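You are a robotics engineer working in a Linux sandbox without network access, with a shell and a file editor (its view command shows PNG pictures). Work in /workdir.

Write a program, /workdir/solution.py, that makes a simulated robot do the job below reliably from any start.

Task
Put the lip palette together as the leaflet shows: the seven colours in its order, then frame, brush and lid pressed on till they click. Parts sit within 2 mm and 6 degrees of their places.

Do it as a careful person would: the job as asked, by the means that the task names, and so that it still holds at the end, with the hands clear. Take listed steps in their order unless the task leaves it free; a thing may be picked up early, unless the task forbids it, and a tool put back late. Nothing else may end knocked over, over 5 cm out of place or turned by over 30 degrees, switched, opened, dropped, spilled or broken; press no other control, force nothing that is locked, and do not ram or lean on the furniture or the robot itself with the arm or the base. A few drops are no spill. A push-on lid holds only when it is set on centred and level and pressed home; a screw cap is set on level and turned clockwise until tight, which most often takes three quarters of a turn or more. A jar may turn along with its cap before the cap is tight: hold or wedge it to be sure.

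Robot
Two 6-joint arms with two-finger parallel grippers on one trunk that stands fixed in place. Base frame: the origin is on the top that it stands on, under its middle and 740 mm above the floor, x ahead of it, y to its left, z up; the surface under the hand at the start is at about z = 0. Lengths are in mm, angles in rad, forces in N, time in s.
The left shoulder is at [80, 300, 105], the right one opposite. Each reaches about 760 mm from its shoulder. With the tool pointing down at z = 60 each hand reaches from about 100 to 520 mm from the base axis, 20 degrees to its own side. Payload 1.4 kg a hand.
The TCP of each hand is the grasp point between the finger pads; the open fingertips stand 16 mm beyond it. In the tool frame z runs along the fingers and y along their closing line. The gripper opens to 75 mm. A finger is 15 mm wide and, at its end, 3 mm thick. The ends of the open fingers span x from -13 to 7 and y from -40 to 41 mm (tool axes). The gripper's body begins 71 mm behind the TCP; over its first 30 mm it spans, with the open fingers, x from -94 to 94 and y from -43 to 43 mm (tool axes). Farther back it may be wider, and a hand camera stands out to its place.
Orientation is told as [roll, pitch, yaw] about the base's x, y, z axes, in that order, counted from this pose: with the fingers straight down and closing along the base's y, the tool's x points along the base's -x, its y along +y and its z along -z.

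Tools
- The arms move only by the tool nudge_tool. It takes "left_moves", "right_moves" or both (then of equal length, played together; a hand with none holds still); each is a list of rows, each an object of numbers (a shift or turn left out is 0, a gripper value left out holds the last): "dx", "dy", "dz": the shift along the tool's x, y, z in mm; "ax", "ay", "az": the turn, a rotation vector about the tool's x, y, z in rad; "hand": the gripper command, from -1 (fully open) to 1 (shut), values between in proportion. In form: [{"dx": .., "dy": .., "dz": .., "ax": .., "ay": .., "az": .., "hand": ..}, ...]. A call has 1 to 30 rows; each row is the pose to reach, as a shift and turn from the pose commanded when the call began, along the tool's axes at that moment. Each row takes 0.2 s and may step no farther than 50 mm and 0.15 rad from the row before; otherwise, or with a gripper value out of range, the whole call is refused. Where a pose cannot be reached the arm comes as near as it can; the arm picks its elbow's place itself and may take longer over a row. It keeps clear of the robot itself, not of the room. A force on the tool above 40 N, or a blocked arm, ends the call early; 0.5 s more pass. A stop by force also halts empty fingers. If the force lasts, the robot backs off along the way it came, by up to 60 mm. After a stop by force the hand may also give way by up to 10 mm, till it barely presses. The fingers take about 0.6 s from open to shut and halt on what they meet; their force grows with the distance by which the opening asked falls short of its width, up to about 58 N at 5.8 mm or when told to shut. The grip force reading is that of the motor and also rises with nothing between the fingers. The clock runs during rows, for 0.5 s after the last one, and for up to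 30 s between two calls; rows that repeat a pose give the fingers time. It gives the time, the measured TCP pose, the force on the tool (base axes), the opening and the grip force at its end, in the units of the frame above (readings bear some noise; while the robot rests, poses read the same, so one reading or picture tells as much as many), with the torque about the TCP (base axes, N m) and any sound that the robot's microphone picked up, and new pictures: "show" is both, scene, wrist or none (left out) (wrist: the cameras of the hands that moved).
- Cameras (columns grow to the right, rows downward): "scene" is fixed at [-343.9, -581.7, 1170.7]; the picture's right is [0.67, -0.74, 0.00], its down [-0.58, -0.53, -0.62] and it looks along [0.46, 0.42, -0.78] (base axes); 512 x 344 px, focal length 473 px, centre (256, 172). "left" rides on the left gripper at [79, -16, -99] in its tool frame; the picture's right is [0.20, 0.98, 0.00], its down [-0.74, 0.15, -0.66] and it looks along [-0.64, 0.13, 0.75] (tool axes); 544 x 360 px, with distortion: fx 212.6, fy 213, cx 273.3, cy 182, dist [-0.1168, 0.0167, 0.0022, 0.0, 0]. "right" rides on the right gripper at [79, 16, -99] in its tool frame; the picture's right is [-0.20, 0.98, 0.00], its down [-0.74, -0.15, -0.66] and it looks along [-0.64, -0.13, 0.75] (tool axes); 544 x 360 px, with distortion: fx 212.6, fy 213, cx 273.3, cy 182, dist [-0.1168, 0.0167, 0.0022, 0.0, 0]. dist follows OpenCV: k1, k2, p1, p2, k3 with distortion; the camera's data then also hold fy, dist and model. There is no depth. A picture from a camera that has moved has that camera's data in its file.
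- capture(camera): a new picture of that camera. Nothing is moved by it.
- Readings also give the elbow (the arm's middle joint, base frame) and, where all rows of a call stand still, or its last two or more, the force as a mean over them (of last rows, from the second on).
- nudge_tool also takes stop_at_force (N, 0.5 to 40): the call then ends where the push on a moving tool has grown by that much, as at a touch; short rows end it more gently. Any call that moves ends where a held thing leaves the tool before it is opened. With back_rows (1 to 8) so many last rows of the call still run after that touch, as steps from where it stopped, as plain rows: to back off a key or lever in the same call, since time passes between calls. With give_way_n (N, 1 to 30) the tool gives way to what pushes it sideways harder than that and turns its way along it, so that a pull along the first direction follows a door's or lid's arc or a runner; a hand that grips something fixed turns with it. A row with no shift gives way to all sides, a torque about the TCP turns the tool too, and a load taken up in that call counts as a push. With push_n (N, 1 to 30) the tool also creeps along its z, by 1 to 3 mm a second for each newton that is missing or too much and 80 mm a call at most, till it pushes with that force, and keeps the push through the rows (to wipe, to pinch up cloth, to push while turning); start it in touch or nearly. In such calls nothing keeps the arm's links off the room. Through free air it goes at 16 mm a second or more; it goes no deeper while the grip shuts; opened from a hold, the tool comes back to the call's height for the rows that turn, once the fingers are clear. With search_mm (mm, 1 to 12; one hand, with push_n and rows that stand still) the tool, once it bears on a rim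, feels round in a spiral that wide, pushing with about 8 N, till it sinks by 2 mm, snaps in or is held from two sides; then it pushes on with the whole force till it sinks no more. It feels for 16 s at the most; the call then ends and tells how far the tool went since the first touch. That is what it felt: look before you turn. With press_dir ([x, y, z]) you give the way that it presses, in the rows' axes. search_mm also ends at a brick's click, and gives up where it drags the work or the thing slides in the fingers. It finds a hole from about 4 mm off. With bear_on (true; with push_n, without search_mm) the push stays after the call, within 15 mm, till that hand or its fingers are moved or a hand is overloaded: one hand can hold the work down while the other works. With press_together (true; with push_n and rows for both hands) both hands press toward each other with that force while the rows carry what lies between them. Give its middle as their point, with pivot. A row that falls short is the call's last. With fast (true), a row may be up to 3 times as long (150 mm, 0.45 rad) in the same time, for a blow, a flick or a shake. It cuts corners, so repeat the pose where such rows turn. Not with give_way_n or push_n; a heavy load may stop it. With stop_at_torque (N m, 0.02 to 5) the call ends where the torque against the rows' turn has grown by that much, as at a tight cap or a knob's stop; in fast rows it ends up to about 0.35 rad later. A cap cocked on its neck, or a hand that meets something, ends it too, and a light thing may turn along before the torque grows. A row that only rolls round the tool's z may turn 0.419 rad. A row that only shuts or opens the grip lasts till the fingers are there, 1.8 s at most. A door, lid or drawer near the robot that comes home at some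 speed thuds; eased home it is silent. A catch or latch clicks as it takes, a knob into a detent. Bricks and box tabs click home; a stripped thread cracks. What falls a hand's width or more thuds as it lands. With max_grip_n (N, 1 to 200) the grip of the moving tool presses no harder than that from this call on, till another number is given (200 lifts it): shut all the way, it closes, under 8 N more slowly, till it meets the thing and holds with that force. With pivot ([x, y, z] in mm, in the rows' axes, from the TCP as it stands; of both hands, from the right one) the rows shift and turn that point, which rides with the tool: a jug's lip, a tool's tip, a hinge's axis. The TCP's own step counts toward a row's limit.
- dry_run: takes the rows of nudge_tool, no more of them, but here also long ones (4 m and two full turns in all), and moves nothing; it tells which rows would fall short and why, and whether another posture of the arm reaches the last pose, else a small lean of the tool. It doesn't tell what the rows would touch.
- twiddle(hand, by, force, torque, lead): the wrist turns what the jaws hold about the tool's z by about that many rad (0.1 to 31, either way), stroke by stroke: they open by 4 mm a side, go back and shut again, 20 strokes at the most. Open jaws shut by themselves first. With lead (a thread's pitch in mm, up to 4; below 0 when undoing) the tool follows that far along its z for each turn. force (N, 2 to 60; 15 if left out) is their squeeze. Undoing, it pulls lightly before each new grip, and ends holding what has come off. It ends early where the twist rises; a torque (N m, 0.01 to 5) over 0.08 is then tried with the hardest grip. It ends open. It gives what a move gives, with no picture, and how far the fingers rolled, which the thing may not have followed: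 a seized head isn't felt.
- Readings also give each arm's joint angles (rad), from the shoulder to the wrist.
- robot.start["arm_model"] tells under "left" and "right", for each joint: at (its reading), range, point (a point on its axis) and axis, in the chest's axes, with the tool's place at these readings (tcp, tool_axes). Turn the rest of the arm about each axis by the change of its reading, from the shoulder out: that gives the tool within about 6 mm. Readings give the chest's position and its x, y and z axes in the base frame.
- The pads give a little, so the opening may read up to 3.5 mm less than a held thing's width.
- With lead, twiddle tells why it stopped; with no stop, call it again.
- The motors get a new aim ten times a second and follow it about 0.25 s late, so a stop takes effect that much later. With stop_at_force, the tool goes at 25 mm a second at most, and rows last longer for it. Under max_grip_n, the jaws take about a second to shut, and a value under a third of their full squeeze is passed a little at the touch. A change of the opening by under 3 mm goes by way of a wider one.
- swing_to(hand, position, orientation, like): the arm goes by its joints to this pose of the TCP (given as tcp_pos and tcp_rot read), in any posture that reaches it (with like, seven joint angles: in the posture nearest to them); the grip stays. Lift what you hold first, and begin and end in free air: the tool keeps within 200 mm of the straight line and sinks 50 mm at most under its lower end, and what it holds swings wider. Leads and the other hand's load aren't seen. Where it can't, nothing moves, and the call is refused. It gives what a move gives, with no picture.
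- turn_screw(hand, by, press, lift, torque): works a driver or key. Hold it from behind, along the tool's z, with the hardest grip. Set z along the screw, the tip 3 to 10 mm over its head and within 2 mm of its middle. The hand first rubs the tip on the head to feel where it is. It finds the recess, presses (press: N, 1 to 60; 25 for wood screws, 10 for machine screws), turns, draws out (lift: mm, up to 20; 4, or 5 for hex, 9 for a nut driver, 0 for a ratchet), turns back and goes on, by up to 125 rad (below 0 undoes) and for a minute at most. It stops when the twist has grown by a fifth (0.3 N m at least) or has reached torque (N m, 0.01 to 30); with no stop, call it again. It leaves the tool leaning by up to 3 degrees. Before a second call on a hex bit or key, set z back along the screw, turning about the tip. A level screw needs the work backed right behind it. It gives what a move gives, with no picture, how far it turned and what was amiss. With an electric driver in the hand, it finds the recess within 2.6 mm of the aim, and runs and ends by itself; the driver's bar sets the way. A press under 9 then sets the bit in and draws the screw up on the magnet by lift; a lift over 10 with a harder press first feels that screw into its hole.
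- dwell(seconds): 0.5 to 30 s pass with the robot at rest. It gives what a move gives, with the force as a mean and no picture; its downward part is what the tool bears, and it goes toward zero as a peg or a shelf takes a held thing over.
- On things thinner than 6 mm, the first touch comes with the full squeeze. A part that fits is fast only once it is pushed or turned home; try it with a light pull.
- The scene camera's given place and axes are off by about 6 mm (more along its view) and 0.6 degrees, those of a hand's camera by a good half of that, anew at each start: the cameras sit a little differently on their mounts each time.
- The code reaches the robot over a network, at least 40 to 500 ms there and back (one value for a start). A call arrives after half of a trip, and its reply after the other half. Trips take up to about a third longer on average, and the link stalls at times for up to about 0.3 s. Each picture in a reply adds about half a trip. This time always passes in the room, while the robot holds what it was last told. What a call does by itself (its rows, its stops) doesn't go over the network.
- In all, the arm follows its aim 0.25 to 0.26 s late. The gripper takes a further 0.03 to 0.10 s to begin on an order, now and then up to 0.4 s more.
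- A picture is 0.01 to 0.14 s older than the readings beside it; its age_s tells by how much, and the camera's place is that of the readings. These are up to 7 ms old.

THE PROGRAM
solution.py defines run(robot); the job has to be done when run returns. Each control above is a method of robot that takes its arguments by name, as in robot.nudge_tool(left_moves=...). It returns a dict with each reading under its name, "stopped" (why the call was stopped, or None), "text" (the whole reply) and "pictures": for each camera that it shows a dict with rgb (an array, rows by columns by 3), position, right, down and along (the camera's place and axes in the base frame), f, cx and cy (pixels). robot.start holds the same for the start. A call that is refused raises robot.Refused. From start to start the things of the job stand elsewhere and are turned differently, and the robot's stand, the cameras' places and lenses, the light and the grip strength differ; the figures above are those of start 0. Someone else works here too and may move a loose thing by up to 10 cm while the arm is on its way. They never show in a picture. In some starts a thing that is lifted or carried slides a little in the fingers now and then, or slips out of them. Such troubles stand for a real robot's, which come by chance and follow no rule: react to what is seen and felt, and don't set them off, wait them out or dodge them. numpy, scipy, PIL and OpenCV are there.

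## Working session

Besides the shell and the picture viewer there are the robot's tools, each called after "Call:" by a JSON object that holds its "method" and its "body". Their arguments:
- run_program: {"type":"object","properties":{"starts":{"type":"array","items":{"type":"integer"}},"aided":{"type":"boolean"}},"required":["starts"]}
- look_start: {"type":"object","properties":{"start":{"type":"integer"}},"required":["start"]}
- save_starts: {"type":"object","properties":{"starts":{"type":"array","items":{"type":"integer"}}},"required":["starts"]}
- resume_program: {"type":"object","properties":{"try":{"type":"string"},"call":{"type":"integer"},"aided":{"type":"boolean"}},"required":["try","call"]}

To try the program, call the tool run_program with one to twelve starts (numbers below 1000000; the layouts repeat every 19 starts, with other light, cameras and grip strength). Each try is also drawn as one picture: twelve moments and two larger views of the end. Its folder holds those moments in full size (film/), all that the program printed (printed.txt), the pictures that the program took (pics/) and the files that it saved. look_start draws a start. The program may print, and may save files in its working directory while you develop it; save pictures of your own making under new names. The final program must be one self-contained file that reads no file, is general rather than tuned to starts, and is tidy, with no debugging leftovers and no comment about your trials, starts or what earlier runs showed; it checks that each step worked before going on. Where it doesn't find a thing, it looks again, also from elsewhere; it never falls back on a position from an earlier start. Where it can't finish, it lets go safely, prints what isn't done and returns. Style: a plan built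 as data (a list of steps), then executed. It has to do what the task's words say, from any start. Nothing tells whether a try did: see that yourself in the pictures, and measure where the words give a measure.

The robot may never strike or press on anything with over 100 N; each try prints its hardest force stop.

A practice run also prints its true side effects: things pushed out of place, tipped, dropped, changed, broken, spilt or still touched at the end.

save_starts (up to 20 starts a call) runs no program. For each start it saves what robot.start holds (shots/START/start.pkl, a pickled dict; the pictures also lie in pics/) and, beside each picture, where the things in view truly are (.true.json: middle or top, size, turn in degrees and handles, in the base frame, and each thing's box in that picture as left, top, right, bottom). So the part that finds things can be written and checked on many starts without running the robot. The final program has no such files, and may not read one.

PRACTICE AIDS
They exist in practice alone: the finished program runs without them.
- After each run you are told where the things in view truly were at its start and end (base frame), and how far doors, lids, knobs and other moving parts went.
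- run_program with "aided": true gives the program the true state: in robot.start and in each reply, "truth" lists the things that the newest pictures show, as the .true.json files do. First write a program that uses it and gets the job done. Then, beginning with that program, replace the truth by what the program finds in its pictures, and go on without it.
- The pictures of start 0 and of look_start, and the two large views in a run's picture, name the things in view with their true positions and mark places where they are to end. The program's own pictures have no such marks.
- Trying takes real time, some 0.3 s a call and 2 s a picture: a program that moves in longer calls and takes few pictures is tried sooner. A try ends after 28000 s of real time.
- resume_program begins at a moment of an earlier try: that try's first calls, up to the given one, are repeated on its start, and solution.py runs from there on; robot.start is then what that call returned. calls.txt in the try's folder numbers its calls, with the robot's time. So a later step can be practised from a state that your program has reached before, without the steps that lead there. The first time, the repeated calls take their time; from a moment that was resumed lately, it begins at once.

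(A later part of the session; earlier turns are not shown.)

```bash
cd /workdir && cat src/50_plan.py src/55_eyes.py
```

```text
# ---------------------------------------------------------------- grips and ways

Grip = namedtuple("Grip", "tool opening cost")
Take = namedtuple("Take", "cost arm grip goal")
# How high over a part's foot the fingertips may end, how far off its middle they may take it, and
# how much wider than the part they open. The first of each is best; the others serve where room is short.
TIP_HEIGHTS = {"frame": (3, 6), "lid": (4, 11), "brush": (-3,), **dict.fromkeys(COLOURS, (5.3,))}
OFFSETS_ALONG = {"frame": (22, 60, 90), "lid": (22, 60, 90), "brush": (0, -45, 45), **dict.fromkeys(COLOURS, (0,))}
FINGER_ROOMS = (15, 7)
LEANS = (0, -0.12, 0.12, -0.24, 0.24, -0.36, 0.36, -0.5, 0.48, 0.6)
FINGER_END = np.array([[6.5, 0, 15.5], [-5, 0, 15.5]])
REGRIP_COST, MAKESHIFT_COST = 5.0, 4.0
NEAR_BODY = 210


def grips(thing, seating=False):
    """Ways to hold a part, or only those that seat it best: the tool's pose in the part's axes."""
    every_way = thing.name in COLOURS and not seating
    choices = [values[:1 if seating else None]
               for values in (TIP_HEIGHTS[thing.name], OFFSETS_ALONG[thing.name], FINGER_ROOMS)]
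    for chosen, quarter, twist, lean in product(product(*choices), range(0, 4, 1 if every_way else 2),
                                                (0, -0.25, 0.25, -0.5, 0.5) if every_way else (0,), LEANS):
        (tip, offset, room), tool = chosen, tool_pose(0, 0, 0, 0, lean)
        ends = apply(tool, FINGER_END)
        tool[:3, 3] = (-offset - ends[:, 0].mean(), 0, tip - ends[:, 2].min())
        tool = flat(yaw=quarter * np.pi / 2 + twist) @ tool
        makeshifts = sum(value != values[0] for value, values in zip(chosen, choices))
        yield Grip(tool, min(2 * np.abs(tool[:2, 1]) @ thing.shape.half + room, 75),
                   (lean / 0.3) ** 2 + 10 * abs(twist) + MAKESHIFT_COST * makeshifts)


def can_seat(thing, tool):
    """Whether a tool at this pose in a part's axes holds it squarely across and near its middle."""
    return abs(tool[1, 1]) > 0.99 and abs(tool[0, 3]) < OFFSETS_ALONG[thing.name][0] + 20


def hand_points(arm, opening):
    finger = np.r_[list(product((6.5, 0, -6), (0, 3), [15.5])), np.linspace((-10, 2, 11), (-57, 3, -44), 12),
                   np.linspace((6.5, 4, 9), (6.5, 8, -12), 4), [[6.5, 16, -33], [6.5, 25, -54]]]
    finger = finger + (0, opening / 2, 0)
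    body = chain(product(np.linspace(-94, 6, 6), np.linspace(-43, 43, 5), [-71]),
                 product((-94, -76), np.linspace(-30, 30, 5), [-52]),
                 product((60, 94), arm.camera_side * np.array([-5, 37]), (-75, -120)),
                 product((-90, 0), (-45, 45), (-110, -160, -230)))
    return np.r_[finger, finger * (1, -1, 1), list(body)]


def foot_points(shape):
    xs, ys = (np.linspace(-half, half, int(half / 7) + 2) for half in shape.half)
    return np.array(list(product(xs, ys, [shape.bulk[0][0][2]])))


def clearances(world, frames, points, ignore=()):
    """For each of the frames, how far its points keep from the table, the robot and the things."""
    spots = np.einsum("nij,pj->npi", frames[:, :3, :3], points) + frames[:, None, :3, 3]
    gaps = np.minimum(spots[..., 2] + 5, np.linalg.norm(spots[..., :2], axis=-1) - 62)
    for arm in set(world.slots) - set(ignore):
        away = spots - (*arm.points[0, :2], 0)
        column = np.maximum(np.linalg.norm(away[..., :2], axis=-1) - 40, away[..., 2] - 150)
        gaps = np.minimum(gaps, np.minimum(column, box_distance(away, (-36, -100, 0), (36, 100, 5))))
    for thing in set(world.known()) - set(ignore):
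        if thing.parent not in ignore:
            inside, bulk = apply(inverse(world.where(thing)), spots), np.array(thing.shape.bulk)
            near = ((inside > bulk.min((0, 1)) - 10) & (inside < bulk.max((0, 1)) + 10)).all(-1)
            for low, high in bulk:
                gaps[near] = np.minimum(gaps[near], box_distance(inside[near], low, high))
    return gaps.min(1)


def reach_costs(world, arm, tools, least=0.04):
    """What it costs the arm to come down to these tool poses; infinite where it cannot."""
    ways = (tools, raised(tools, 12), tools @ flat(z=-18))
    slack = np.min([arm.slack(world.joints_for(arm, frames)) for frames in ways], 0)
    return np.where(slack > least, 3 * np.clip(1 - slack / 0.25, 0, 1) ** 2, np.inf)


def tool_costs(world, arm, tools, opening, ignore, least=0.04):
    """What reach and crowding cost at these tool poses, with the fingers that far apart."""
    costs = reach_costs(world, arm, tools, least)
    hopeful = costs < np.inf
    if hopeful.any():
        gaps = clearances(world, tools[hopeful], hand_points(arm, opening), ignore)
        costs[hopeful] += np.where(gaps > -2, 4 * np.clip(1 - gaps / 5, 0, None) ** 2, np.inf)
    return costs


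def seat_costs(world, thing, arm, grip, goals):
    """What it costs to bring a part, held so, to each of these poses in the case."""
    if not can_seat(thing, grip.tool):
        return np.full(len(goals), np.inf)
    return grip.cost + tool_costs(world, arm, goals @ grip.tool, grip.opening, (thing, world.things["case"]))


def seating_takes(world, thing, goals):
    """All ways to hold a part over its goals, the cheapest first."""
    options = [Take(cost, arm, grip, goal) for arm, grip in product(world.slots, grips(thing, True))
               for goal, cost in zip(goals, seat_costs(world, thing, arm, grip, goals)) if cost < np.inf]
    return sorted(options, key=lambda take: take.cost)


def takes(world, thing, goals):
    """All ways to take a part up, the cheapest first. Those without a goal need a new grip later."""
    start, options = world.where(thing)[None], []
    regrip = REGRIP_COST + min((take.cost for take in seating_takes(world, thing, goals)), default=np.inf)
    for arm, grip in product(world.slots, grips(thing)):
        cost = grip.cost + tool_costs(world, arm, start @ grip.tool, grip.opening, (thing,))[0]
        cost += sum(4 * np.exp(-(np.linalg.norm(step_between(grip.tool, tool)[3:]) / 0.3) ** 2)
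                    for other, tool in thing.failed_grips if other is arm)
        if cost < np.inf:
            ends = [*zip(seat_costs(world, thing, arm, grip, goals), goals), (regrip, None)]
            options += [Take(cost + end, arm, grip, goal) for end, goal in ends if end < np.inf]
    return sorted(options, key=lambda take: take.cost)


def onward_costs(world, thing, spots, goals):
    """What it will cost to bring a part from each of these spots to one of its goals."""
    costs = np.full(len(spots), 30.0)
    for take in seating_takes(world, thing, goals):
        hopeful = costs > take.cost + take.grip.cost
        there = tool_costs(world, take.arm, spots[hopeful] @ take.grip.tool, take.grip.opening, (thing,))
        costs[hopeful] = np.minimum(costs[hopeful], take.cost + take.grip.cost + there)
    return costs


def from_body(world, frames):
    """The level vectors to the frames from the nearest of the trunk and the arms' bases."""
    ways = frames[..., None, :2, 3] - np.array([(0, 0)] + [arm.points[0, :2] for arm in world.slots])
    nearest = np.linalg.norm(ways, axis=-1).argmin(-1)
    return np.take_along_axis(ways, nearest[..., None, None], -2)[..., 0, :]


def body_distance(world, frames):
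    return np.linalg.norm(from_body(world, frames), axis=-1)


def outward(world, frame, distance):
    return flat(*distance * unit(from_body(world, frame))) @ frame


def outside(world, frame):
    """The frame moved as far from the robot's body as the hand needs to turn freely."""
    for _ in range(4):
        frame = outward(world, frame, max(0, NEAR_BODY - body_distance(world, frame)))
    return frame


def free_spots(world, thing):
    """Poses on the bare table or a tray's floor with room for the part and the fingers round it."""
    trays = [inverse(world.where(tray)) for tray in world.known() if tray.name in TRAYS]
    spots = []
    for x, y in product(range(140, 461, 40), range(-440, 441, 40)):
        on_tray = any(np.abs(apply(back, (x, y, 0))[:2]).max() < 120 for back in trays)
        height = TRAY_FLOOR * on_tray - thing.shape.bulk[0][0][2]
        spots += [flat(x, y, height, yaw) for yaw in np.arange(8) * np.pi / 8]
    points = foot_points(thing.shape)
    points[:, :2] *= 1 + 16 / thing.shape.half
    spots = np.array(spots)
    spots = spots[(clearances(world, spots, points, (thing,)) > 3.5) & (body_distance(world, spots) > 170)]
    return np.r_[spots, spots @ flat(yaw=np.pi)]
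# ---------------------------------------------------------------- finding things

Sighting = namedtuple("Sighting", "worth view fit frame")
WORK_AREA = (40, -520), (560, 760)
SEARCH_SLACK = np.diag([0.7, 0.7, 0.7, 0.003, 0.003, 0.003]) ** 2
BRUSH_HEIGHTS = (3.7, 14.0)
LEVEL = 0.002
IN_HANDS_SHADE = 165
PAN_TOP = grid(np.linspace(-6, 6, 5), np.linspace(-10, 10, 7), 14)
# How far a held thing may creep between two pictures, and how far it may slide.
CREEP, SLIDE = (0.1, 0.1, 0.6, 0, 0.005, 0), (4, 0.8, 5, 0.02, 0.1, 0.02)
PAN_SLIDE = (0.6, 0.6, 5, 0.01, 0.01, 0.01)


def convincing(fit, least=0.45):
    return fit is not None and fit.count >= 14 and fit.quality >= least and fit.merit >= 3


def beats(rival, fit):
    return fit is None or rival.merit > 1.15 * fit.merit + 3


def off_colour(view, thing, fit):
    """How much the colour of what was fitted speaks against its being this thing."""
    if thing.parent is not None:
        return 0
    if thing.shape.reddish is not None:
        colours, shown = view.colours(fit.pose, thing.shape.reddish)
        return 30 * (shown.sum() > 3 and np.median(colours[shown][:, 1]) < 0.45)
    if thing.name not in COLOURS or np.linalg.norm(fit.pose[:3, 3]) < IN_HANDS_SHADE:
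        return 0
    colours, shown = view.colours(fit.pose, PAN_TOP)
    if shown.sum() < 6:
        return 10
    costs = colour_costs(np.median(colours[shown], 0))
    return costs[thing.name] + 3 * (costs[thing.name] - min(costs.values()))


def shows_pan(view, frame, colour):
    """Whether the top of a pan of that colour shows at a pose given in the camera's axes."""
    colours, shown = view.colours(frame, PAN_TOP)
    if shown.mean() < 0.8 or np.linalg.norm(frame[:3, 3]) > 300:
        return False
    costs = colour_costs(np.median(colours[shown], 0))
    return (colours[shown][:, 1] > 0.42).mean() > 0.85 and costs[colour] < min(min(costs.values()) + 2, 30)


class Eyes:
    """Turns pictures into knowledge of the world."""

    def __init__(self, world):
        self.world, self.calibrated = world, set()

    def take(self, arm, picture):
        """Makes a View; an arm's first one also tells how its camera sits toward its fingers."""
        view, world = View(picture, arm, arm.joints, arm.width), self.world
        if arm not in self.calibrated:
            hand = world.tool(arm, arm.joints)
            guess, _, covariance = world.expect(view, hand)
            fit = view.locate(finger_shape(arm.camera_side, arm.width), guess, covariance)
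            if convincing(fit):
                world.take_in(view, hand, fit)
                self.calibrated.add(arm)
        view.hide_gripper(world.expect(view, world.tool(arm, arm.joints))[0])
        return view

    def camera(self, view):
        self.world.moved(view.arm, view.joints)
        return self.world.camera(view.arm, view.joints)[0]

    def fit(self, view, thing, slack=SEARCH_SLACK):
        """Fits a thing round where it is believed to be. Gives the Fit and how unexpected it is."""
        world = self.world
        guess, _, covariance = world.expect(view, world.place(thing))
        if np.linalg.norm(guess[:3, 3]) > 270 + thing.shape.half.max():
            return None, np.inf
        shape = thing.shape.in_hand if thing.parent else thing.shape
        fit = view.locate(shape, guess, covariance + slack, world.blockers(view, thing))
        if not convincing(fit, 0.35) or off_colour(view, thing, fit) > 25:
            return fit, np.inf
        miss = step_between(guess, fit.pose) + fit.step
        return fit, miss @ np.linalg.solve(covariance + fit.covariance, miss)

    def track(self, view, thing):
        """The thing's Fit if the picture bears out where it is believed to be, else None."""
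        fit, surprise = self.fit(view, thing)
        if surprise >= 25 and fit is not None and fit.count >= 14:
            view.missed.add(thing)
        return fit if surprise < 25 else None

    def follow(self, view, things):
        self.camera(view)
        for thing in things:
            fit = None if thing in view.seen else self.track(view, thing)
            if fit is not None:
                self.accept(view, thing, fit)

    def accept(self, view, thing, fit):
        self.world.take_in(view, self.world.place(thing), fit)
        view.seen.add(thing)
        view.missed.discard(thing)

    def footing(self, thing, frame):
        """The height of a thing that lies at this place, and how unsure its height and tilt are."""
        height, level = 0.0, True
        foot = apply(frame, foot_points(thing.shape) * (0.8, 0.8, 1))
        for other in self.world.known() if thing.name not in TRAYS + ("leaflet",) else ():
            if other is not thing and other.name in TRAYS + ("case",):
                spots = apply(inverse(self.world.where(other)), foot)[:, :2]
                over = (np.abs(spots) < other.shape.half).all(1)
                tops = [high[2] - 2 for low, high in other.shape.bulk if box_distance(spots, low[:2], high[:2]).min() < 0]
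                if tops:
                    height = max(height, TRAY_FLOOR if other.name in TRAYS else max(tops))
                    level = level and other.name in TRAYS and over.all()
        if thing.name == "brush":
            return height + np.mean(BRUSH_HEIGHTS), 6.0, LEVEL if level else 0.06
        return (height, 0.4, LEVEL) if level else (height, 5.0, 0.1)

    def lies_level(self, thing):
        return self.footing(thing, self.world.where(thing))[2] == LEVEL

    def possible(self, view, thing, near, frame):
        """Whether the thing may lie there: in the work area, near its old place, not where another is."""
        point = frame[:2, 3]
        if (point < WORK_AREA[0]).any() or (point > WORK_AREA[1]).any():
            return False
        away = None if near is None else np.linalg.norm(point - near[:2])
        if near is not None and away > 160:
            return False
        for other in set(self.world.known()) - view.missed - {thing}:
            on_tray = (other.name in TRAYS) != (thing.name in TRAYS) and thing.name != "leaflet"
            on_case = other.name == "case" and near is not None and away < 45
            if not (on_tray or on_case or other.parent):
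                relative = inverse(frame) @ self.world.where(other)
                if thing.shape.covers(relative) or other.shape.covers(inverse(relative)):
                    return False
        return True

    def try_place(self, view, thing, frame):
        """Fits the thing at a place that this very picture suggested."""
        world = self.world
        height, unsure, tilt = self.footing(thing, frame)
        eye = self.camera(view)[:3, 3]
        frame = pose(frame[:3, :3], eye + (frame[:3, 3] - eye) * (height - eye[2]) / (frame[2, 3] - eye[2]))
        guess, _, covariance = world.expect(view, (frame, np.zeros((6, world.size))))
        ray, kept = inverse(guess)[:3, 3], np.diag([0.0, 0, 0, 1, 1, 0])
        kept[:3, 2] = ray / ray[2]
        covariance = kept @ (covariance + np.diag([0, 0, unsure, tilt, tilt, 0]) ** 2) @ kept.T
        along = 3 + thing.shape.half / 25
        covariance += np.diag([*along, 0.3, 0.002, 0.002, thing.shape.yaw_doubt]) ** 2
        fit = view.locate(thing.shape, guess, covariance, world.blockers(view, thing))
        if not convincing(fit, thing.shape.least):
            return None
        level = np.linalg.inv(np.linalg.inv(fit.covariance)[np.ix_((0, 1, 5), (0, 1, 5))])
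        return fit if np.sqrt(np.diag(level)[:2].max()) < 2.2 + 3 * thing.shape.noise[0] else None

    def search(self, views, thing, near=None):
        """The best sighting of the thing in these pictures, or None."""
        height, sightings = {"brush": 12, "frame": 3, "lid": 3}.get(thing.name, 0), []
        found = [lead for view in views for lead in leads(view, self.camera(view), thing, height,
                                                          partial(self.possible, view, thing, near))]
        found.sort(key=lambda lead: -lead.score)
        for lead, mistake in product(found[:3 + len(views) // 3], thing.shape.mistakes):
            fit = self.try_place(lead.view, thing, lead.frame @ mistake)
            if fit is not None and off_colour(lead.view, thing, fit) < 18:
                sightings.append(Sighting(fit.merit - off_colour(lead.view, thing, fit), lead.view, fit,
                                          self.camera(lead.view) @ fit.pose))

        def backing(one):
            alike = [other for other in sightings if np.linalg.norm((other.frame - one.frame)[:2, 3]) < 9]
            views = {other.view: max(other.worth, 0) for other in sorted(alike, key=lambda other: other.worth)}
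            return one.worth + sum(worth for view, worth in views.items() if view is not one.view) / 2

        return max(sightings, key=backing, default=None)

    def adopt(self, thing, sighting):
        """Believes a sighting, whatever was known of the thing before."""
        frame = self.camera(sighting.view) @ sighting.fit.pose
        height, unsure, tilt = self.footing(thing, frame)
        self.world.put(thing, flat(*frame[:2, 3], height, yaw_of(frame)), (60, 60, unsure, tilt, tilt, 0.5))
        self.accept(sighting.view, thing, sighting.fit)

    def discover(self, views, things, near=None):
        """Searches the pictures for those of the things whose places are not known."""
        for thing in things:
            sighting = self.search(views, thing, near) if thing.pose is None else None
            if sighting is not None:
                self.adopt(thing, sighting)
                for view in views:
                    self.follow(view, [thing])

    def confirm(self, view, thing):
        """Whether a lying thing shows in the picture, where it was or, having been moved, nearby."""
        fit, rival = self.track(view, thing), None
        if fit is None or self.lies_level(thing):
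            rival = self.search([view], thing, self.world.where(thing)[:3, 3])
        if rival is not None and beats(rival.fit, fit):
            self.adopt(thing, rival)
        elif fit is not None:
            self.accept(view, thing, fit)
        return thing in view.seen

    def follow_held(self, view, thing):
        """Takes in how a held thing sits in the fingers; it may have slid."""
        self.camera(view)
        self.world.loosen(thing, CREEP)
        slide = np.array(PAN_SLIDE if thing.name in COLOURS else SLIDE)
        fit, surprise = self.fit(view, thing)
        rival, rival_surprise = self.fit(view, thing, np.diag(slide) ** 2 + SEARCH_SLACK)
        if rival_surprise < np.inf and (surprise == np.inf or beats(rival, fit)):
            fit, surprise = rival, rival_surprise
        if surprise < np.inf:
            self.world.loosen(thing, slide * (surprise > 9))
            self.accept(view, thing, fit)
```

```bash
cd /workdir && cat src/60_rig.py
```

```text
# ---------------------------------------------------------------- moving and looking

# A fading shake of the joints, in senses that hardly move the tool, lets them settle despite friction.
SHAKE = np.array([1, 1, -1.2, 1, 1, 1]) / 1000
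PARK = (210, 590, 130, 1.57, 0)


class Trouble(Exception):
    """Something did not go as planned; the step has to look and plan again."""


class Unreachable(Trouble):
    """The arm has no way to a pose, and has not moved."""


def require(condition, complaint, kind=Trouble):
    if not condition:
        raise kind(complaint)


def shaken(path):
    sizes = [11] * len(path) + [12, 10, 8, 6, 0]
    return [joints + SHAKE * size * (-1) ** i
            for i, (joints, size) in enumerate(zip(path + path[-1:] * 5, sizes))]


def joint_line(start, end):
    return list(np.linspace(start, end, 2 + int(np.abs(end - start).max() / 0.06))[1:])


def mirrored(arm, x, y, z, yaw, pitch):
    return tool_pose(x, arm.side * y, z, arm.side * yaw, pitch)


def carried(tool):
    """Where the tool goes to lift a part from that pose."""
    return backed(raised(tool, 8), 18)


class Rig:
    """Moves the arms through the world as it is known, and keeps that knowledge up to date."""

    def __init__(self, robot):
        self.robot = robot
        self.arms = [Arm(robot.start, name) for name in ("left", "right")]
        self.world = World(self.arms)
        self.eyes, self.clicked = Eyes(self.world), set()

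    def tool(self, arm):
        return self.world.tool(arm, arm.joints)[0]

    def held(self, arm):
        return next((thing for thing in self.world.known() if thing.parent is arm), None)

    def note(self, arm, reply):
        arm.note(reply)
        self.world.moved(arm, arm.joints)
        if re.search("heard.*(snap|click)", reply["text"]) and self.held(arm) is not None:
            self.clicked.add(self.held(arm).name)

    def play(self, arm, path, picture=False, **options):
        """Runs through the joint rows; if asked, gives the View from where they end."""
        if len(path) > 30:
            self.play(arm, path[:30], **options)
            return self.play(arm, path[30:], picture, **options)
        options[arm.name + "_moves"] = arm.rows(path)
        reply = self.robot.nudge_tool(**options, show="wrist" if picture else "none")
        self.note(arm, reply)
        arm.aim = path[-1]
        if reply["stopped"] or "short by" in reply["text"] or np.abs(arm.joints - arm.aim).max() > 0.2:
            arm.aim, arm.astray = arm.joints, True
            raise Trouble(f"the {arm.name} arm did not get there: {reply['stopped'] or 'out of reach'}")
        return self.eyes.take(arm, reply["pictures"][arm.name]) if picture else None

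    def align(self, arm):
        """Makes the commanded pose known again, by commanding it outright."""
        frame = arm.forward(arm.aim)[0]
        angles = Rotation.from_matrix(frame[:3, :3] @ TOOL_DOWN).as_euler("xyz")
        with suppress(self.robot.Refused):
            self.note(arm, self.robot.swing_to(
                hand=arm.name, position=frame[:3, 3].tolist(), orientation=angles.tolist(),
                like=np.insert(arm.aim, 2, 0).tolist()))
            arm.astray = False

    def reachable(self, arm, target):
        """Joint angles for the target, with the tool leaning outward as far as it has to."""
        axis = np.cross(unit(np.r_[target[:2, 3] - arm.points[0, :2], 0]), (0, 0, 1))
        for lean in np.arange(0, 0.5, 0.02):
            leaning = pose(turn(lean * axis) @ target[:3, :3], target[:3, 3])
            joints = self.world.joints_for(arm, leaning)
            if arm.slack(joints) > 0.02:
                return joints
        raise Unreachable(f"the {arm.name} arm cannot reach {target[:3, 3].round()}")

    def allows(self, arm, tool, spare=8):
        """Whether the robot's own body leaves the arm room to work at that tool pose, and some to spare."""
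        if body_distance(self.world, tool) > NEAR_BODY:
            return True
        self.make_room(arm)
        tools = [outward(self.world, frame, -spare) for frame in (backed(tool, 45), tool, carried(tool))]
        with suppress(Unreachable, self.robot.Refused):
            lead = np.linspace(arm.aim, self.reachable(arm, outside(self.world, tools[0])), 12)
            path = [*lead, *(self.reachable(arm, frame) for frame in tools)]
            answer = self.robot.dry_run(**{arm.name + "_moves": arm.rows(path)})["text"]
            return all(int(row) <= len(lead) for row in re.findall(r"\d+", answer.split("(")[0]))
        return False

    def line(self, arm, target, stride=20):
        start = self.world.tool(arm, arm.aim)[0]
        step = step_between(start, target)
        count = 1 + int(max(np.linalg.norm(step[:3]) / stride, np.linalg.norm(step[3:]) / 0.08))
        return [self.reachable(arm, shifted(start, step * (i + 1) / count)) for i in range(count)]

    def move(self, arm, target, picture=False, stride=10):
        """Goes straight to the target and settles there."""
        return self.play(arm, shaken(self.line(arm, target, stride)), picture)

    def grip(self, arm, opening, **options):
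        arm.opening = opening
        self.play(arm, [arm.aim] * (4 if opening else 8), **options)

    def travel(self, arm, target, picture=False):
        """Lifts, crosses the table as low as is safe, and comes down to the target."""
        self.make_room(arm)
        return self.cross(arm, target, picture)

    def make_room(self, arm):
        for other in self.arms:
            if other is not arm and not other.parked:
                self.park(other)

    def park(self, arm):
        self.cross(arm, mirrored(arm, *PARK))
        arm.parked = True

    def way(self, arm, target):
        """The joint rows from over the tool's place to the target that keep best clear; None if none does."""
        thing, start = self.held(arm), self.world.tool(arm, arm.aim)[0]
        points = hand_points(arm, arm.width if thing else 75)
        points = np.r_[points, apply(thing.pose, foot_points(thing.shape))] if thing else points

        def lifted(frame, height):
            return raised(frame, max(0, height - apply(frame, points)[:, 2].min()))

        best, widest, ends = None, -2, (start, outside(self.world, start), outside(self.world, target), target)
        for height, radius in product((30, 42, 60, 90), (None, 320, 250)):
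            with suppress(Unreachable):
                stops = [self.reachable(arm, lifted(frame, height)) for frame in ends]
                if radius:
                    middle = self.world.tool(arm, np.mean(stops[1:3], 0))[0]
                    middle[:2, 3] = arm.points[0, :2] + radius * unit(middle[:2, 3] - arm.points[0, :2])
                    stops.insert(2, self.reachable(arm, lifted(middle, height)))
                path = stops[:1] + sum(map(joint_line, stops, stops[1:]), [])
                frames = np.array([self.world.tool(arm, joints)[0] for joints in path])
                gap = clearances(self.world, frames, points, (arm,)).min()
                if gap > widest:
                    best, widest = path + joint_line(path[-1], self.reachable(arm, target)), gap
            if widest >= 9:
                break
        return best

    def cross(self, arm, target, picture=False):
        path = self.way(arm, target)
        require(path, f"the {arm.name} arm has no free way to {target[:3, 3].round()}", Unreachable)
        rise, arm.parked = self.line(arm, self.world.tool(arm, path[0])[0]), False
        if arm.astray:
            self.play(arm, rise)
            self.align(arm)
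            rise = []
        return self.play(arm, rise + path[1:-1] + shaken(path[-1:]), picture)
```

```bash
cd /workdir && cat src/70_job.py
```

```text
# ---------------------------------------------------------------- the job

# Places of the left tool (x, y, z, yaw, pitch) from which its camera takes in its half of the table.
TOUR = [(330, 280, 140, 0, 0), (330, 90, 130, -0.2, -0.25), (260, -10, 130, -1.4, 0), (260, 150, 140, -1.57, 0),
        (260, 330, 140, -1.4, 0), (260, 470, 140, 1.4, 0), PARK]
SECOND_TOUR = [(250, 180, 135, -0.5, 0), (190, 100, 130, -1.9, 0), (340, 130, 125, -1.2, 0), (240, 300, 135, 0, 0),
               (330, 400, 130, 0.5, 0), (200, 380, 130, 1.7, 0), (200, 230, 130, -1.8, 0), (300, 540, 125, 1.1, 0),
               (150, 560, 130, 1.7, 0)]
COVER_SEATS = {"frame": flat(0, 0, 5)[None], "brush": either_way(0, -17.5, 24), "lid": either_way(0, 0, 15)}
# Where to try a part again, in the case's axes, when it has not gone in.
SECOND_TRIES = {"brush": [(0, 0), (2.5, 0), (-2.5, 0), (0, 1.5), (0, -1.5), (5, 0), (-5, 0)],
                None: [(0, 0), (0, 0), (2, 0), (-2, 0), (0, 2), (0, -2)]}
PRESSES = {"frame": 16, "brush": 9, "lid": 20}
ASIDES = list(product((0, -40, 40), (-67, 67)))
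ATTEMPTS = 9
EMPTY_WIDTH = 3.0


def pan_seats(well):
    return either_way(well_x(well), WELL_Y, 5)


class Job(Rig):
    """The steps of the job. Each may be called again after a Trouble, and goes on from what it finds."""

    def __init__(self, robot):
        super().__init__(robot)
        self.things, self.case = self.world.things, self.world.things["case"]
        self.views, self.order, self.last_seen, self.filled = [], None, {}, set()

    # ------------------------------------------------------------ looking

    def tour(self, places):
        return [(arm, mirrored(arm, *place)) for arm in self.arms for place in places
                if arm.side > 0 or place[1] < 450]

    def vantages(self, point):
        """Tool poses from which a hand camera has that point of the table in full view."""
        arms = sorted(self.arms, key=lambda arm: np.linalg.norm(point[:2] - arm.points[0, :2]))
        for arm, swing in product(arms, (0, 1.1, -1.1)):
            away = point[:2] - arm.points[0, :2]
            yaw = np.arctan2(away[1], away[0]) + swing
            away = away - 25 * np.array([np.cos(yaw), np.sin(yaw)])
            if np.linalg.norm(away) < 560:
                spot = arm.points[0, :2] + unit(away) * np.clip(np.linalg.norm(away), 170, 350)
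                yield arm, tool_pose(*spot, 120, yaw)

    def landmarks(self, view, *but):
        """Follows the things that lie about, which keeps the arm's errors known."""
        self.eyes.follow(view, [thing for thing in self.world.known()
                                if thing not in but and thing.parent is None])

    def glance(self, arm, target):
        """A picture from that tool pose, or None if the arm cannot get there."""
        try:
            view = self.travel(arm, target, True)
        except Unreachable:
            return None
        self.landmarks(view)
        return view

    def forget(self, thing):
        self.last_seen[thing] = self.world.where(thing)[:3, 3]
        thing.pose = thing.parent = None
        thing.failed_grips.clear()

    def seek(self, thing):
        """Looks for a thing whose place is not known: round its last place, then all over."""
        near = self.last_seen.get(thing)
        rounds = [(self.vantages(near), near)] if near is not None else []
        for places, centre in rounds + [(self.tour(SECOND_TOUR), None), (self.tour(TOUR), None)]:
            for arm, target in places:
                if thing.pose is not None:
                    return
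                view = self.glance(arm, target)
                self.eyes.discover([view] if view else [], [thing], centre)
        require(thing.pose is not None, f"the {thing.name} is nowhere to be seen")

    def sight(self, view, thing, *but):
        """Makes sure of a lying thing's place in a picture. Gives how far it has been moved."""
        before = self.world.where(thing)
        self.landmarks(view, thing, *but)
        if not self.eyes.confirm(view, thing):
            self.forget(thing)
            raise Trouble(f"the {thing.name} is not where it was")
        ends = [apply(frame, foot_points(thing.shape)[[0, -1]]) for frame in (before, self.world.where(thing))]
        return np.linalg.norm(ends[0] - ends[1], axis=1).max()

    # ------------------------------------------------------------ handling

    def holds(self, thing, spare=3):
        """Whether the fingers round a thing are as far apart as it is wide."""
        width = 2 * thing.shape.half[np.abs(thing.pose[1, :2]).argmax()]
        return -spare / 1.5 < thing.parent.width + 1 - width < spare

    def check_hold(self, view, thing):
        require(view.width > EMPTY_WIDTH, f"the {thing.name} has left the fingers")
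        self.eyes.follow_held(view, thing)

    def pick(self, thing, arm, grip):
        def above(height):
            return backed(self.world.where(thing) @ grip.tool, height)

        arm.opening = 75
        thing.failed_grips.append((arm, grip.tool))
        moved = self.sight(self.travel(arm, above(45), True), thing) > 20
        if not moved:
            arm.opening = grip.opening
            view = self.move(arm, above(min(thing.shape.height - TIP_HEIGHTS[thing.name][0] + 7, 18)), True)
            moved = self.sight(view, thing) > 12
        if moved:
            thing.failed_grips.clear()
            raise Trouble(f"the {thing.name} has been moved")
        self.move(arm, above(0), stride=4)
        require(self.tool(arm)[2, 3] < above(3.5)[2, 3], f"the fingers did not get down round the {thing.name}")
        self.grip(arm, 0, max_grip_n=25 if thing.name in COLOURS else 40)
        self.world.gripped(thing, arm)
        if not self.holds(thing, 9):
            self.world.hand_over(thing, None, (3, 3, 0, 0, 0, 0.1))
            raise Trouble(f"the fingers did not take the {thing.name}")
        thing.failed_grips.clear()
        view = self.move(arm, carried(self.tool(arm)), True)
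        self.check_hold(view, thing)
        self.landmarks(view)

    def let_go(self, arm):
        """Opens the fingers, lifts them clear, and gives the picture from there."""
        self.grip(arm, min(arm.width + 13, 75))
        return self.move(arm, raised(self.tool(arm), 28), True)

    def set_down(self, thing, spot):
        arm = thing.parent
        view = self.travel(arm, raised(spot @ inverse(thing.pose), 24), True)
        self.landmarks(view)
        self.check_hold(view, thing)
        self.move(arm, raised(spot @ inverse(thing.pose), -5), stride=3)
        self.world.hand_over(thing, None, (1.5, 1.5, 3, 0.1, 0.1, 0.04))
        self.world.rest(thing, spot[2, 3], 0.5)
        self.sight(self.let_go(arm), thing)

    def choose_take(self, thing, goals):
        start = self.world.where(thing)
        for spare, take in product((8, 0), takes(self.world, thing, goals)):
            places = [start] if take.goal is None else [start, take.goal]
            if all(self.allows(take.arm, place @ take.grip.tool, spare) for place in places):
                return take
        self.forget(thing)
        raise Trouble(f"no hand can take the {thing.name}")

    def choose_goal(self, thing, goals, ignore=(), extra_costs=0):
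        """The index of the best goal to which the arm can bring the thing that it holds, or None."""
        arm, tools = thing.parent, goals @ inverse(thing.pose)
        opening = min(arm.width + FINGER_ROOMS[0], 75)
        costs = tool_costs(self.world, arm, tools, opening, (thing, *ignore), 0.01) + extra_costs
        for index in np.argsort(costs)[:min((costs < np.inf).sum(), 40)]:
            if self.way(arm, raised(tools[index], 24)) and self.allows(arm, tools[index], 0):
                return index
        return None

    def fetch(self, thing, seats):
        """Gets the thing into a hand that can bring it to one of its seats, and gives that seat."""
        for _ in range(4):
            self.seek(self.case)
            fit_to_seat = True
            if thing.parent is None:
                self.seek(thing)
                take = self.choose_take(thing, self.world.where(self.case) @ seats)
                fit_to_seat = take.goal is not None and self.eyes.lies_level(thing)
                self.pick(thing, take.arm, take.grip)
            fit_to_seat &= self.holds(thing) and can_seat(thing, inverse(thing.pose))
            if fit_to_seat and self.world.doubt(thing) < 1.5:
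                index = self.choose_goal(thing, self.world.where(self.case) @ seats, [self.case])
                if index is not None:
                    return seats[index]
            self.put_aside(thing, seats)
        raise Trouble(f"the {thing.name} cannot be brought to the case")

    def put_aside(self, thing, seats=None):
        """Sets a held thing down on a free spot nearby; given its seats, on one that is handy for them."""
        spots = free_spots(self.world, thing)
        costs = np.linalg.norm(spots[:, :2, 3] - self.world.where(thing)[:2, 3], axis=1) / 300
        if seats is not None:
            costs += onward_costs(self.world, thing, spots, self.world.where(self.case) @ seats)
        index = self.choose_goal(thing, spots, (), costs)
        require(index is not None, f"there is no place to put the {thing.name} down")
        self.set_down(thing, spots[index])

    def over(self, thing, seat, height, x=0.0, y=0.0):
        """The tool pose that holds the thing so far over its seat, shifted along the case's axes."""
        return self.world.where(self.case) @ flat(x, y, height) @ seat @ inverse(thing.pose)

    def over_seat(self, thing, seat):
        """How high the thing is over its seat."""
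        return self.world.where(thing)[2, 3] - (self.world.where(self.case) @ seat)[2, 3]

    def aim(self, view, thing):
        """Takes in a picture of the case from the hand that holds the thing."""
        self.check_hold(view, thing)
        require(self.holds(thing), f"the {thing.name} sits badly in the fingers")
        require(self.sight(view, self.case) < 15, "the case has been moved")

    # ------------------------------------------------------------ steps

    def survey(self):
        """Finds all the things."""
        views = [self.eyes.take(arm, self.robot.start["pictures"][arm.name]) for arm in self.arms if not self.views]
        self.views += views
        self.views += filter(None, (self.glance(arm, target) for arm, target in self.tour(TOUR)))
        things = [self.things[name] for name in (*TRAYS, "case", "frame", "leaflet", "brush", "lid", *COLOURS)]
        self.eyes.discover(self.views, things)
        for arm in self.arms:
            self.world.moved(arm, arm.joints)
        for thing in things[len(TRAYS):]:
            self.seek(thing)

    def read_leaflet(self):
        """Reads the order of the colours."""
        leaflet = self.things["leaflet"]
        drawing = apply(self.world.where(leaflet), (150, 30, 0))
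        places = [(arm, tool_pose(*(drawing[:2] - (back, aside)), 115, np.arctan2(aside, back + 80), -0.25))
                  for (back, aside), arm in product(((190, 0), (220, 90), (220, -90), (250, 0)),
                                                    self.arms[::1 if drawing[1] > 0 else -1])]
        for view in chain(self.views, (self.glance(*place) for place in places)):
            if view is not None:
                self.order = read_order(view, self.world.expect(view, self.world.place(leaflet))[0] @ PAGE)
            if self.order:
                return
        self.forget(leaflet)
        self.seek(leaflet)
        raise Trouble("the leaflet is not legible")

    def lay(self, well):
        """Lays into a well the pan that the leaflet shows there."""
        pan, views = self.things[self.order[well]], []
        if well not in self.filled:
            arm = self.lower_into_well(pan, pan_seats(well))
            self.forget(pan)
            self.fill(self.filled | {well})
            views.append(self.let_go(arm))
        self.check_wells({well}, views)

    def lower_into_well(self, pan, seats):
        """Lowers a pan till its height tells that it is in, and gives the arm that holds it."""
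        seat = self.fetch(pan, seats)
        arm = pan.parent
        self.aim(self.travel(arm, self.over(pan, seat, 24), True), pan)
        for x, y in SECOND_TRIES[None]:
            self.aim(self.move(arm, self.over(pan, seat, 9, x, y), True), pan)
            self.move(arm, self.over(pan, seat, -2.5, x, y), stride=3)
            if not -1.3 < self.over_seat(pan, seat) < 0.8:
                self.move(arm, self.over(pan, seat, -7, x, y), stride=3)
            if -3 < self.over_seat(pan, seat) < 2 and self.holds(pan):
                return arm
        self.put_aside(pan, seats)
        raise Trouble(f"the {pan.name} pan does not go into its well")

    def fill(self, wells):
        """From now on the pans in these wells count as part of the case."""
        self.filled, self.case.shape = wells, case_shape(wells)

    def check_wells(self, wells, views=()):
        """Makes sure that each of these wells shows its colour; one that does not counts as empty."""
        self.seek(self.case)
        middle = apply(self.world.where(self.case), (well_x(np.mean(list(wells))), WELL_Y, 0))
        for view in chain(views, islice(filter(None, starmap(self.glance, self.vantages(middle))), 3)):
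            if self.case not in view.seen:
                self.sight(view, self.case)
            case = self.world.expect(view, self.world.place(self.case))[0]
            wells = {well for well in wells if not shows_pan(view, case @ pan_seats(well)[0], self.order[well])}
            if not wells:
                return
        self.fill(self.filled - wells)
        raise Trouble(f"the {self.order[min(wells)]} pan does not sit in its well")

    def check_pans(self):
        """Looks the row of pans over before it is covered."""
        for well in sorted(set(range(7)) - self.filled):
            self.lay(well)
        self.check_wells(self.filled)

    def press_on(self, name):
        """Sets the frame, the brush or the lid on the case; from its click on it counts as part of it."""
        thing = self.things[name]
        if name not in self.clicked:
            self.press_home(thing)
        arm, self.case.shape = thing.parent, FRAMED_CASE
        self.world.loosen(self.case, (1.5, 1.5, 0, 0, 0, 0.01))
        if arm is not None:
            self.forget(thing)
            self.move(arm, self.tool(arm))
            self.let_go(arm)

    def press_home(self, thing):
        """Brings a part over its seat and presses harder and harder till it clicks."""
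        seats = COVER_SEATS[thing.name]
        seat = self.fetch(thing, seats)
        arm = thing.parent
        for x, y in SECOND_TRIES.get(thing.name, SECOND_TRIES[None]):
            if thing.name == "brush":
                self.aim(self.travel(arm, self.over(thing, seat, 26), True), thing)
                self.aim(self.move(arm, self.over(thing, seat, 10), True), thing)
            else:
                aside = self.choose_aside(thing, seat)
                self.aim(self.travel(arm, self.over(thing, seat, 26, *aside), True), thing)
                self.aim(self.move(arm, self.over(thing, seat, 20, *aside), True), thing)
                self.check_hold(self.move(arm, self.over(thing, seat, 20, x, y), True), thing)
            unloaded = arm.force[2]
            for depth in (2, 7, 13, 19, 25, 32, 40, 48, 56):
                self.move(arm, self.over(thing, seat, -depth, x, y), stride=3)
                if thing.name in self.clicked:
                    return
                if depth > 10 and arm.force[2] - unloaded > PRESSES[thing.name]:
                    break
            self.move(arm, self.over(thing, seat, 20, x, y))
        self.put_aside(thing, seats)
        raise Trouble(f"the {thing.name} does not click home")

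    def choose_aside(self, thing, seat):
        """Where beside its seat to hold a part that would hide the case."""
        goals = np.array([self.world.where(self.case) @ flat(x, y, 20) @ seat for x, y in ASIDES])
        crowded = clearances(self.world, goals, foot_points(thing.shape), (thing, self.case)) < 4
        index = self.choose_goal(thing, goals, [self.case], 10 * crowded + np.abs(ASIDES)[:, 0] / 10)
        require(index is not None, f"there is no room beside the case for the {thing.name}")
        return ASIDES[index]

    def withdraw(self):
        """Takes the hands clear."""
        for arm in self.arms:
            arm.opening = 75
            if not arm.parked:
                self.park(arm)

    def recover(self):
        """After a Trouble: notes what has left the fingers, and lifts the hands."""
        for arm in (arm for arm in self.arms if not arm.parked):
            with suppress(Trouble):
                if self.held(arm) is not None:
                    self.grip(arm, 0)
            thing = self.held(arm)
            if thing is not None and (arm.width <= EMPTY_WIDTH or thing.name in self.clicked):
                self.forget(thing)
            with suppress(Trouble):
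                if self.held(arm) is None and arm.width < 70:
                    self.grip(arm, max(arm.opening, min(arm.width + 14, 75)))
                if self.tool(arm)[2, 3] < 60:
                    self.play(arm, self.line(arm, backed(raised(self.tool(arm), 10), 25), 8))

    def give_up(self):
        for arm in self.arms:
            with suppress(Trouble):
                if self.held(arm) is not None:
                    self.put_aside(self.held(arm))
        with suppress(Trouble):
            self.withdraw()


PLAN = [("survey",), ("read_leaflet",), *(("lay", well) for well in range(7)), ("check_pans",),
        *(("press_on", name) for name in ("frame", "brush", "lid")), ("withdraw",)]


def carry_out(job, action, *arguments):
    for _ in range(ATTEMPTS):
        try:
            getattr(job, action)(*arguments)
            return True
        except Trouble as trouble:
            print(f"{action}: {trouble}")
            job.recover()
    return False


def run(robot):
    job = Job(robot)
    for index, step in enumerate(PLAN):
        if not carry_out(job, *step):
            job.give_up()
            print("Not done:", ", ".join(" ".join(map(str, step)) for step in PLAN[index:]))
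            return
    print("The palette is put together.")
```

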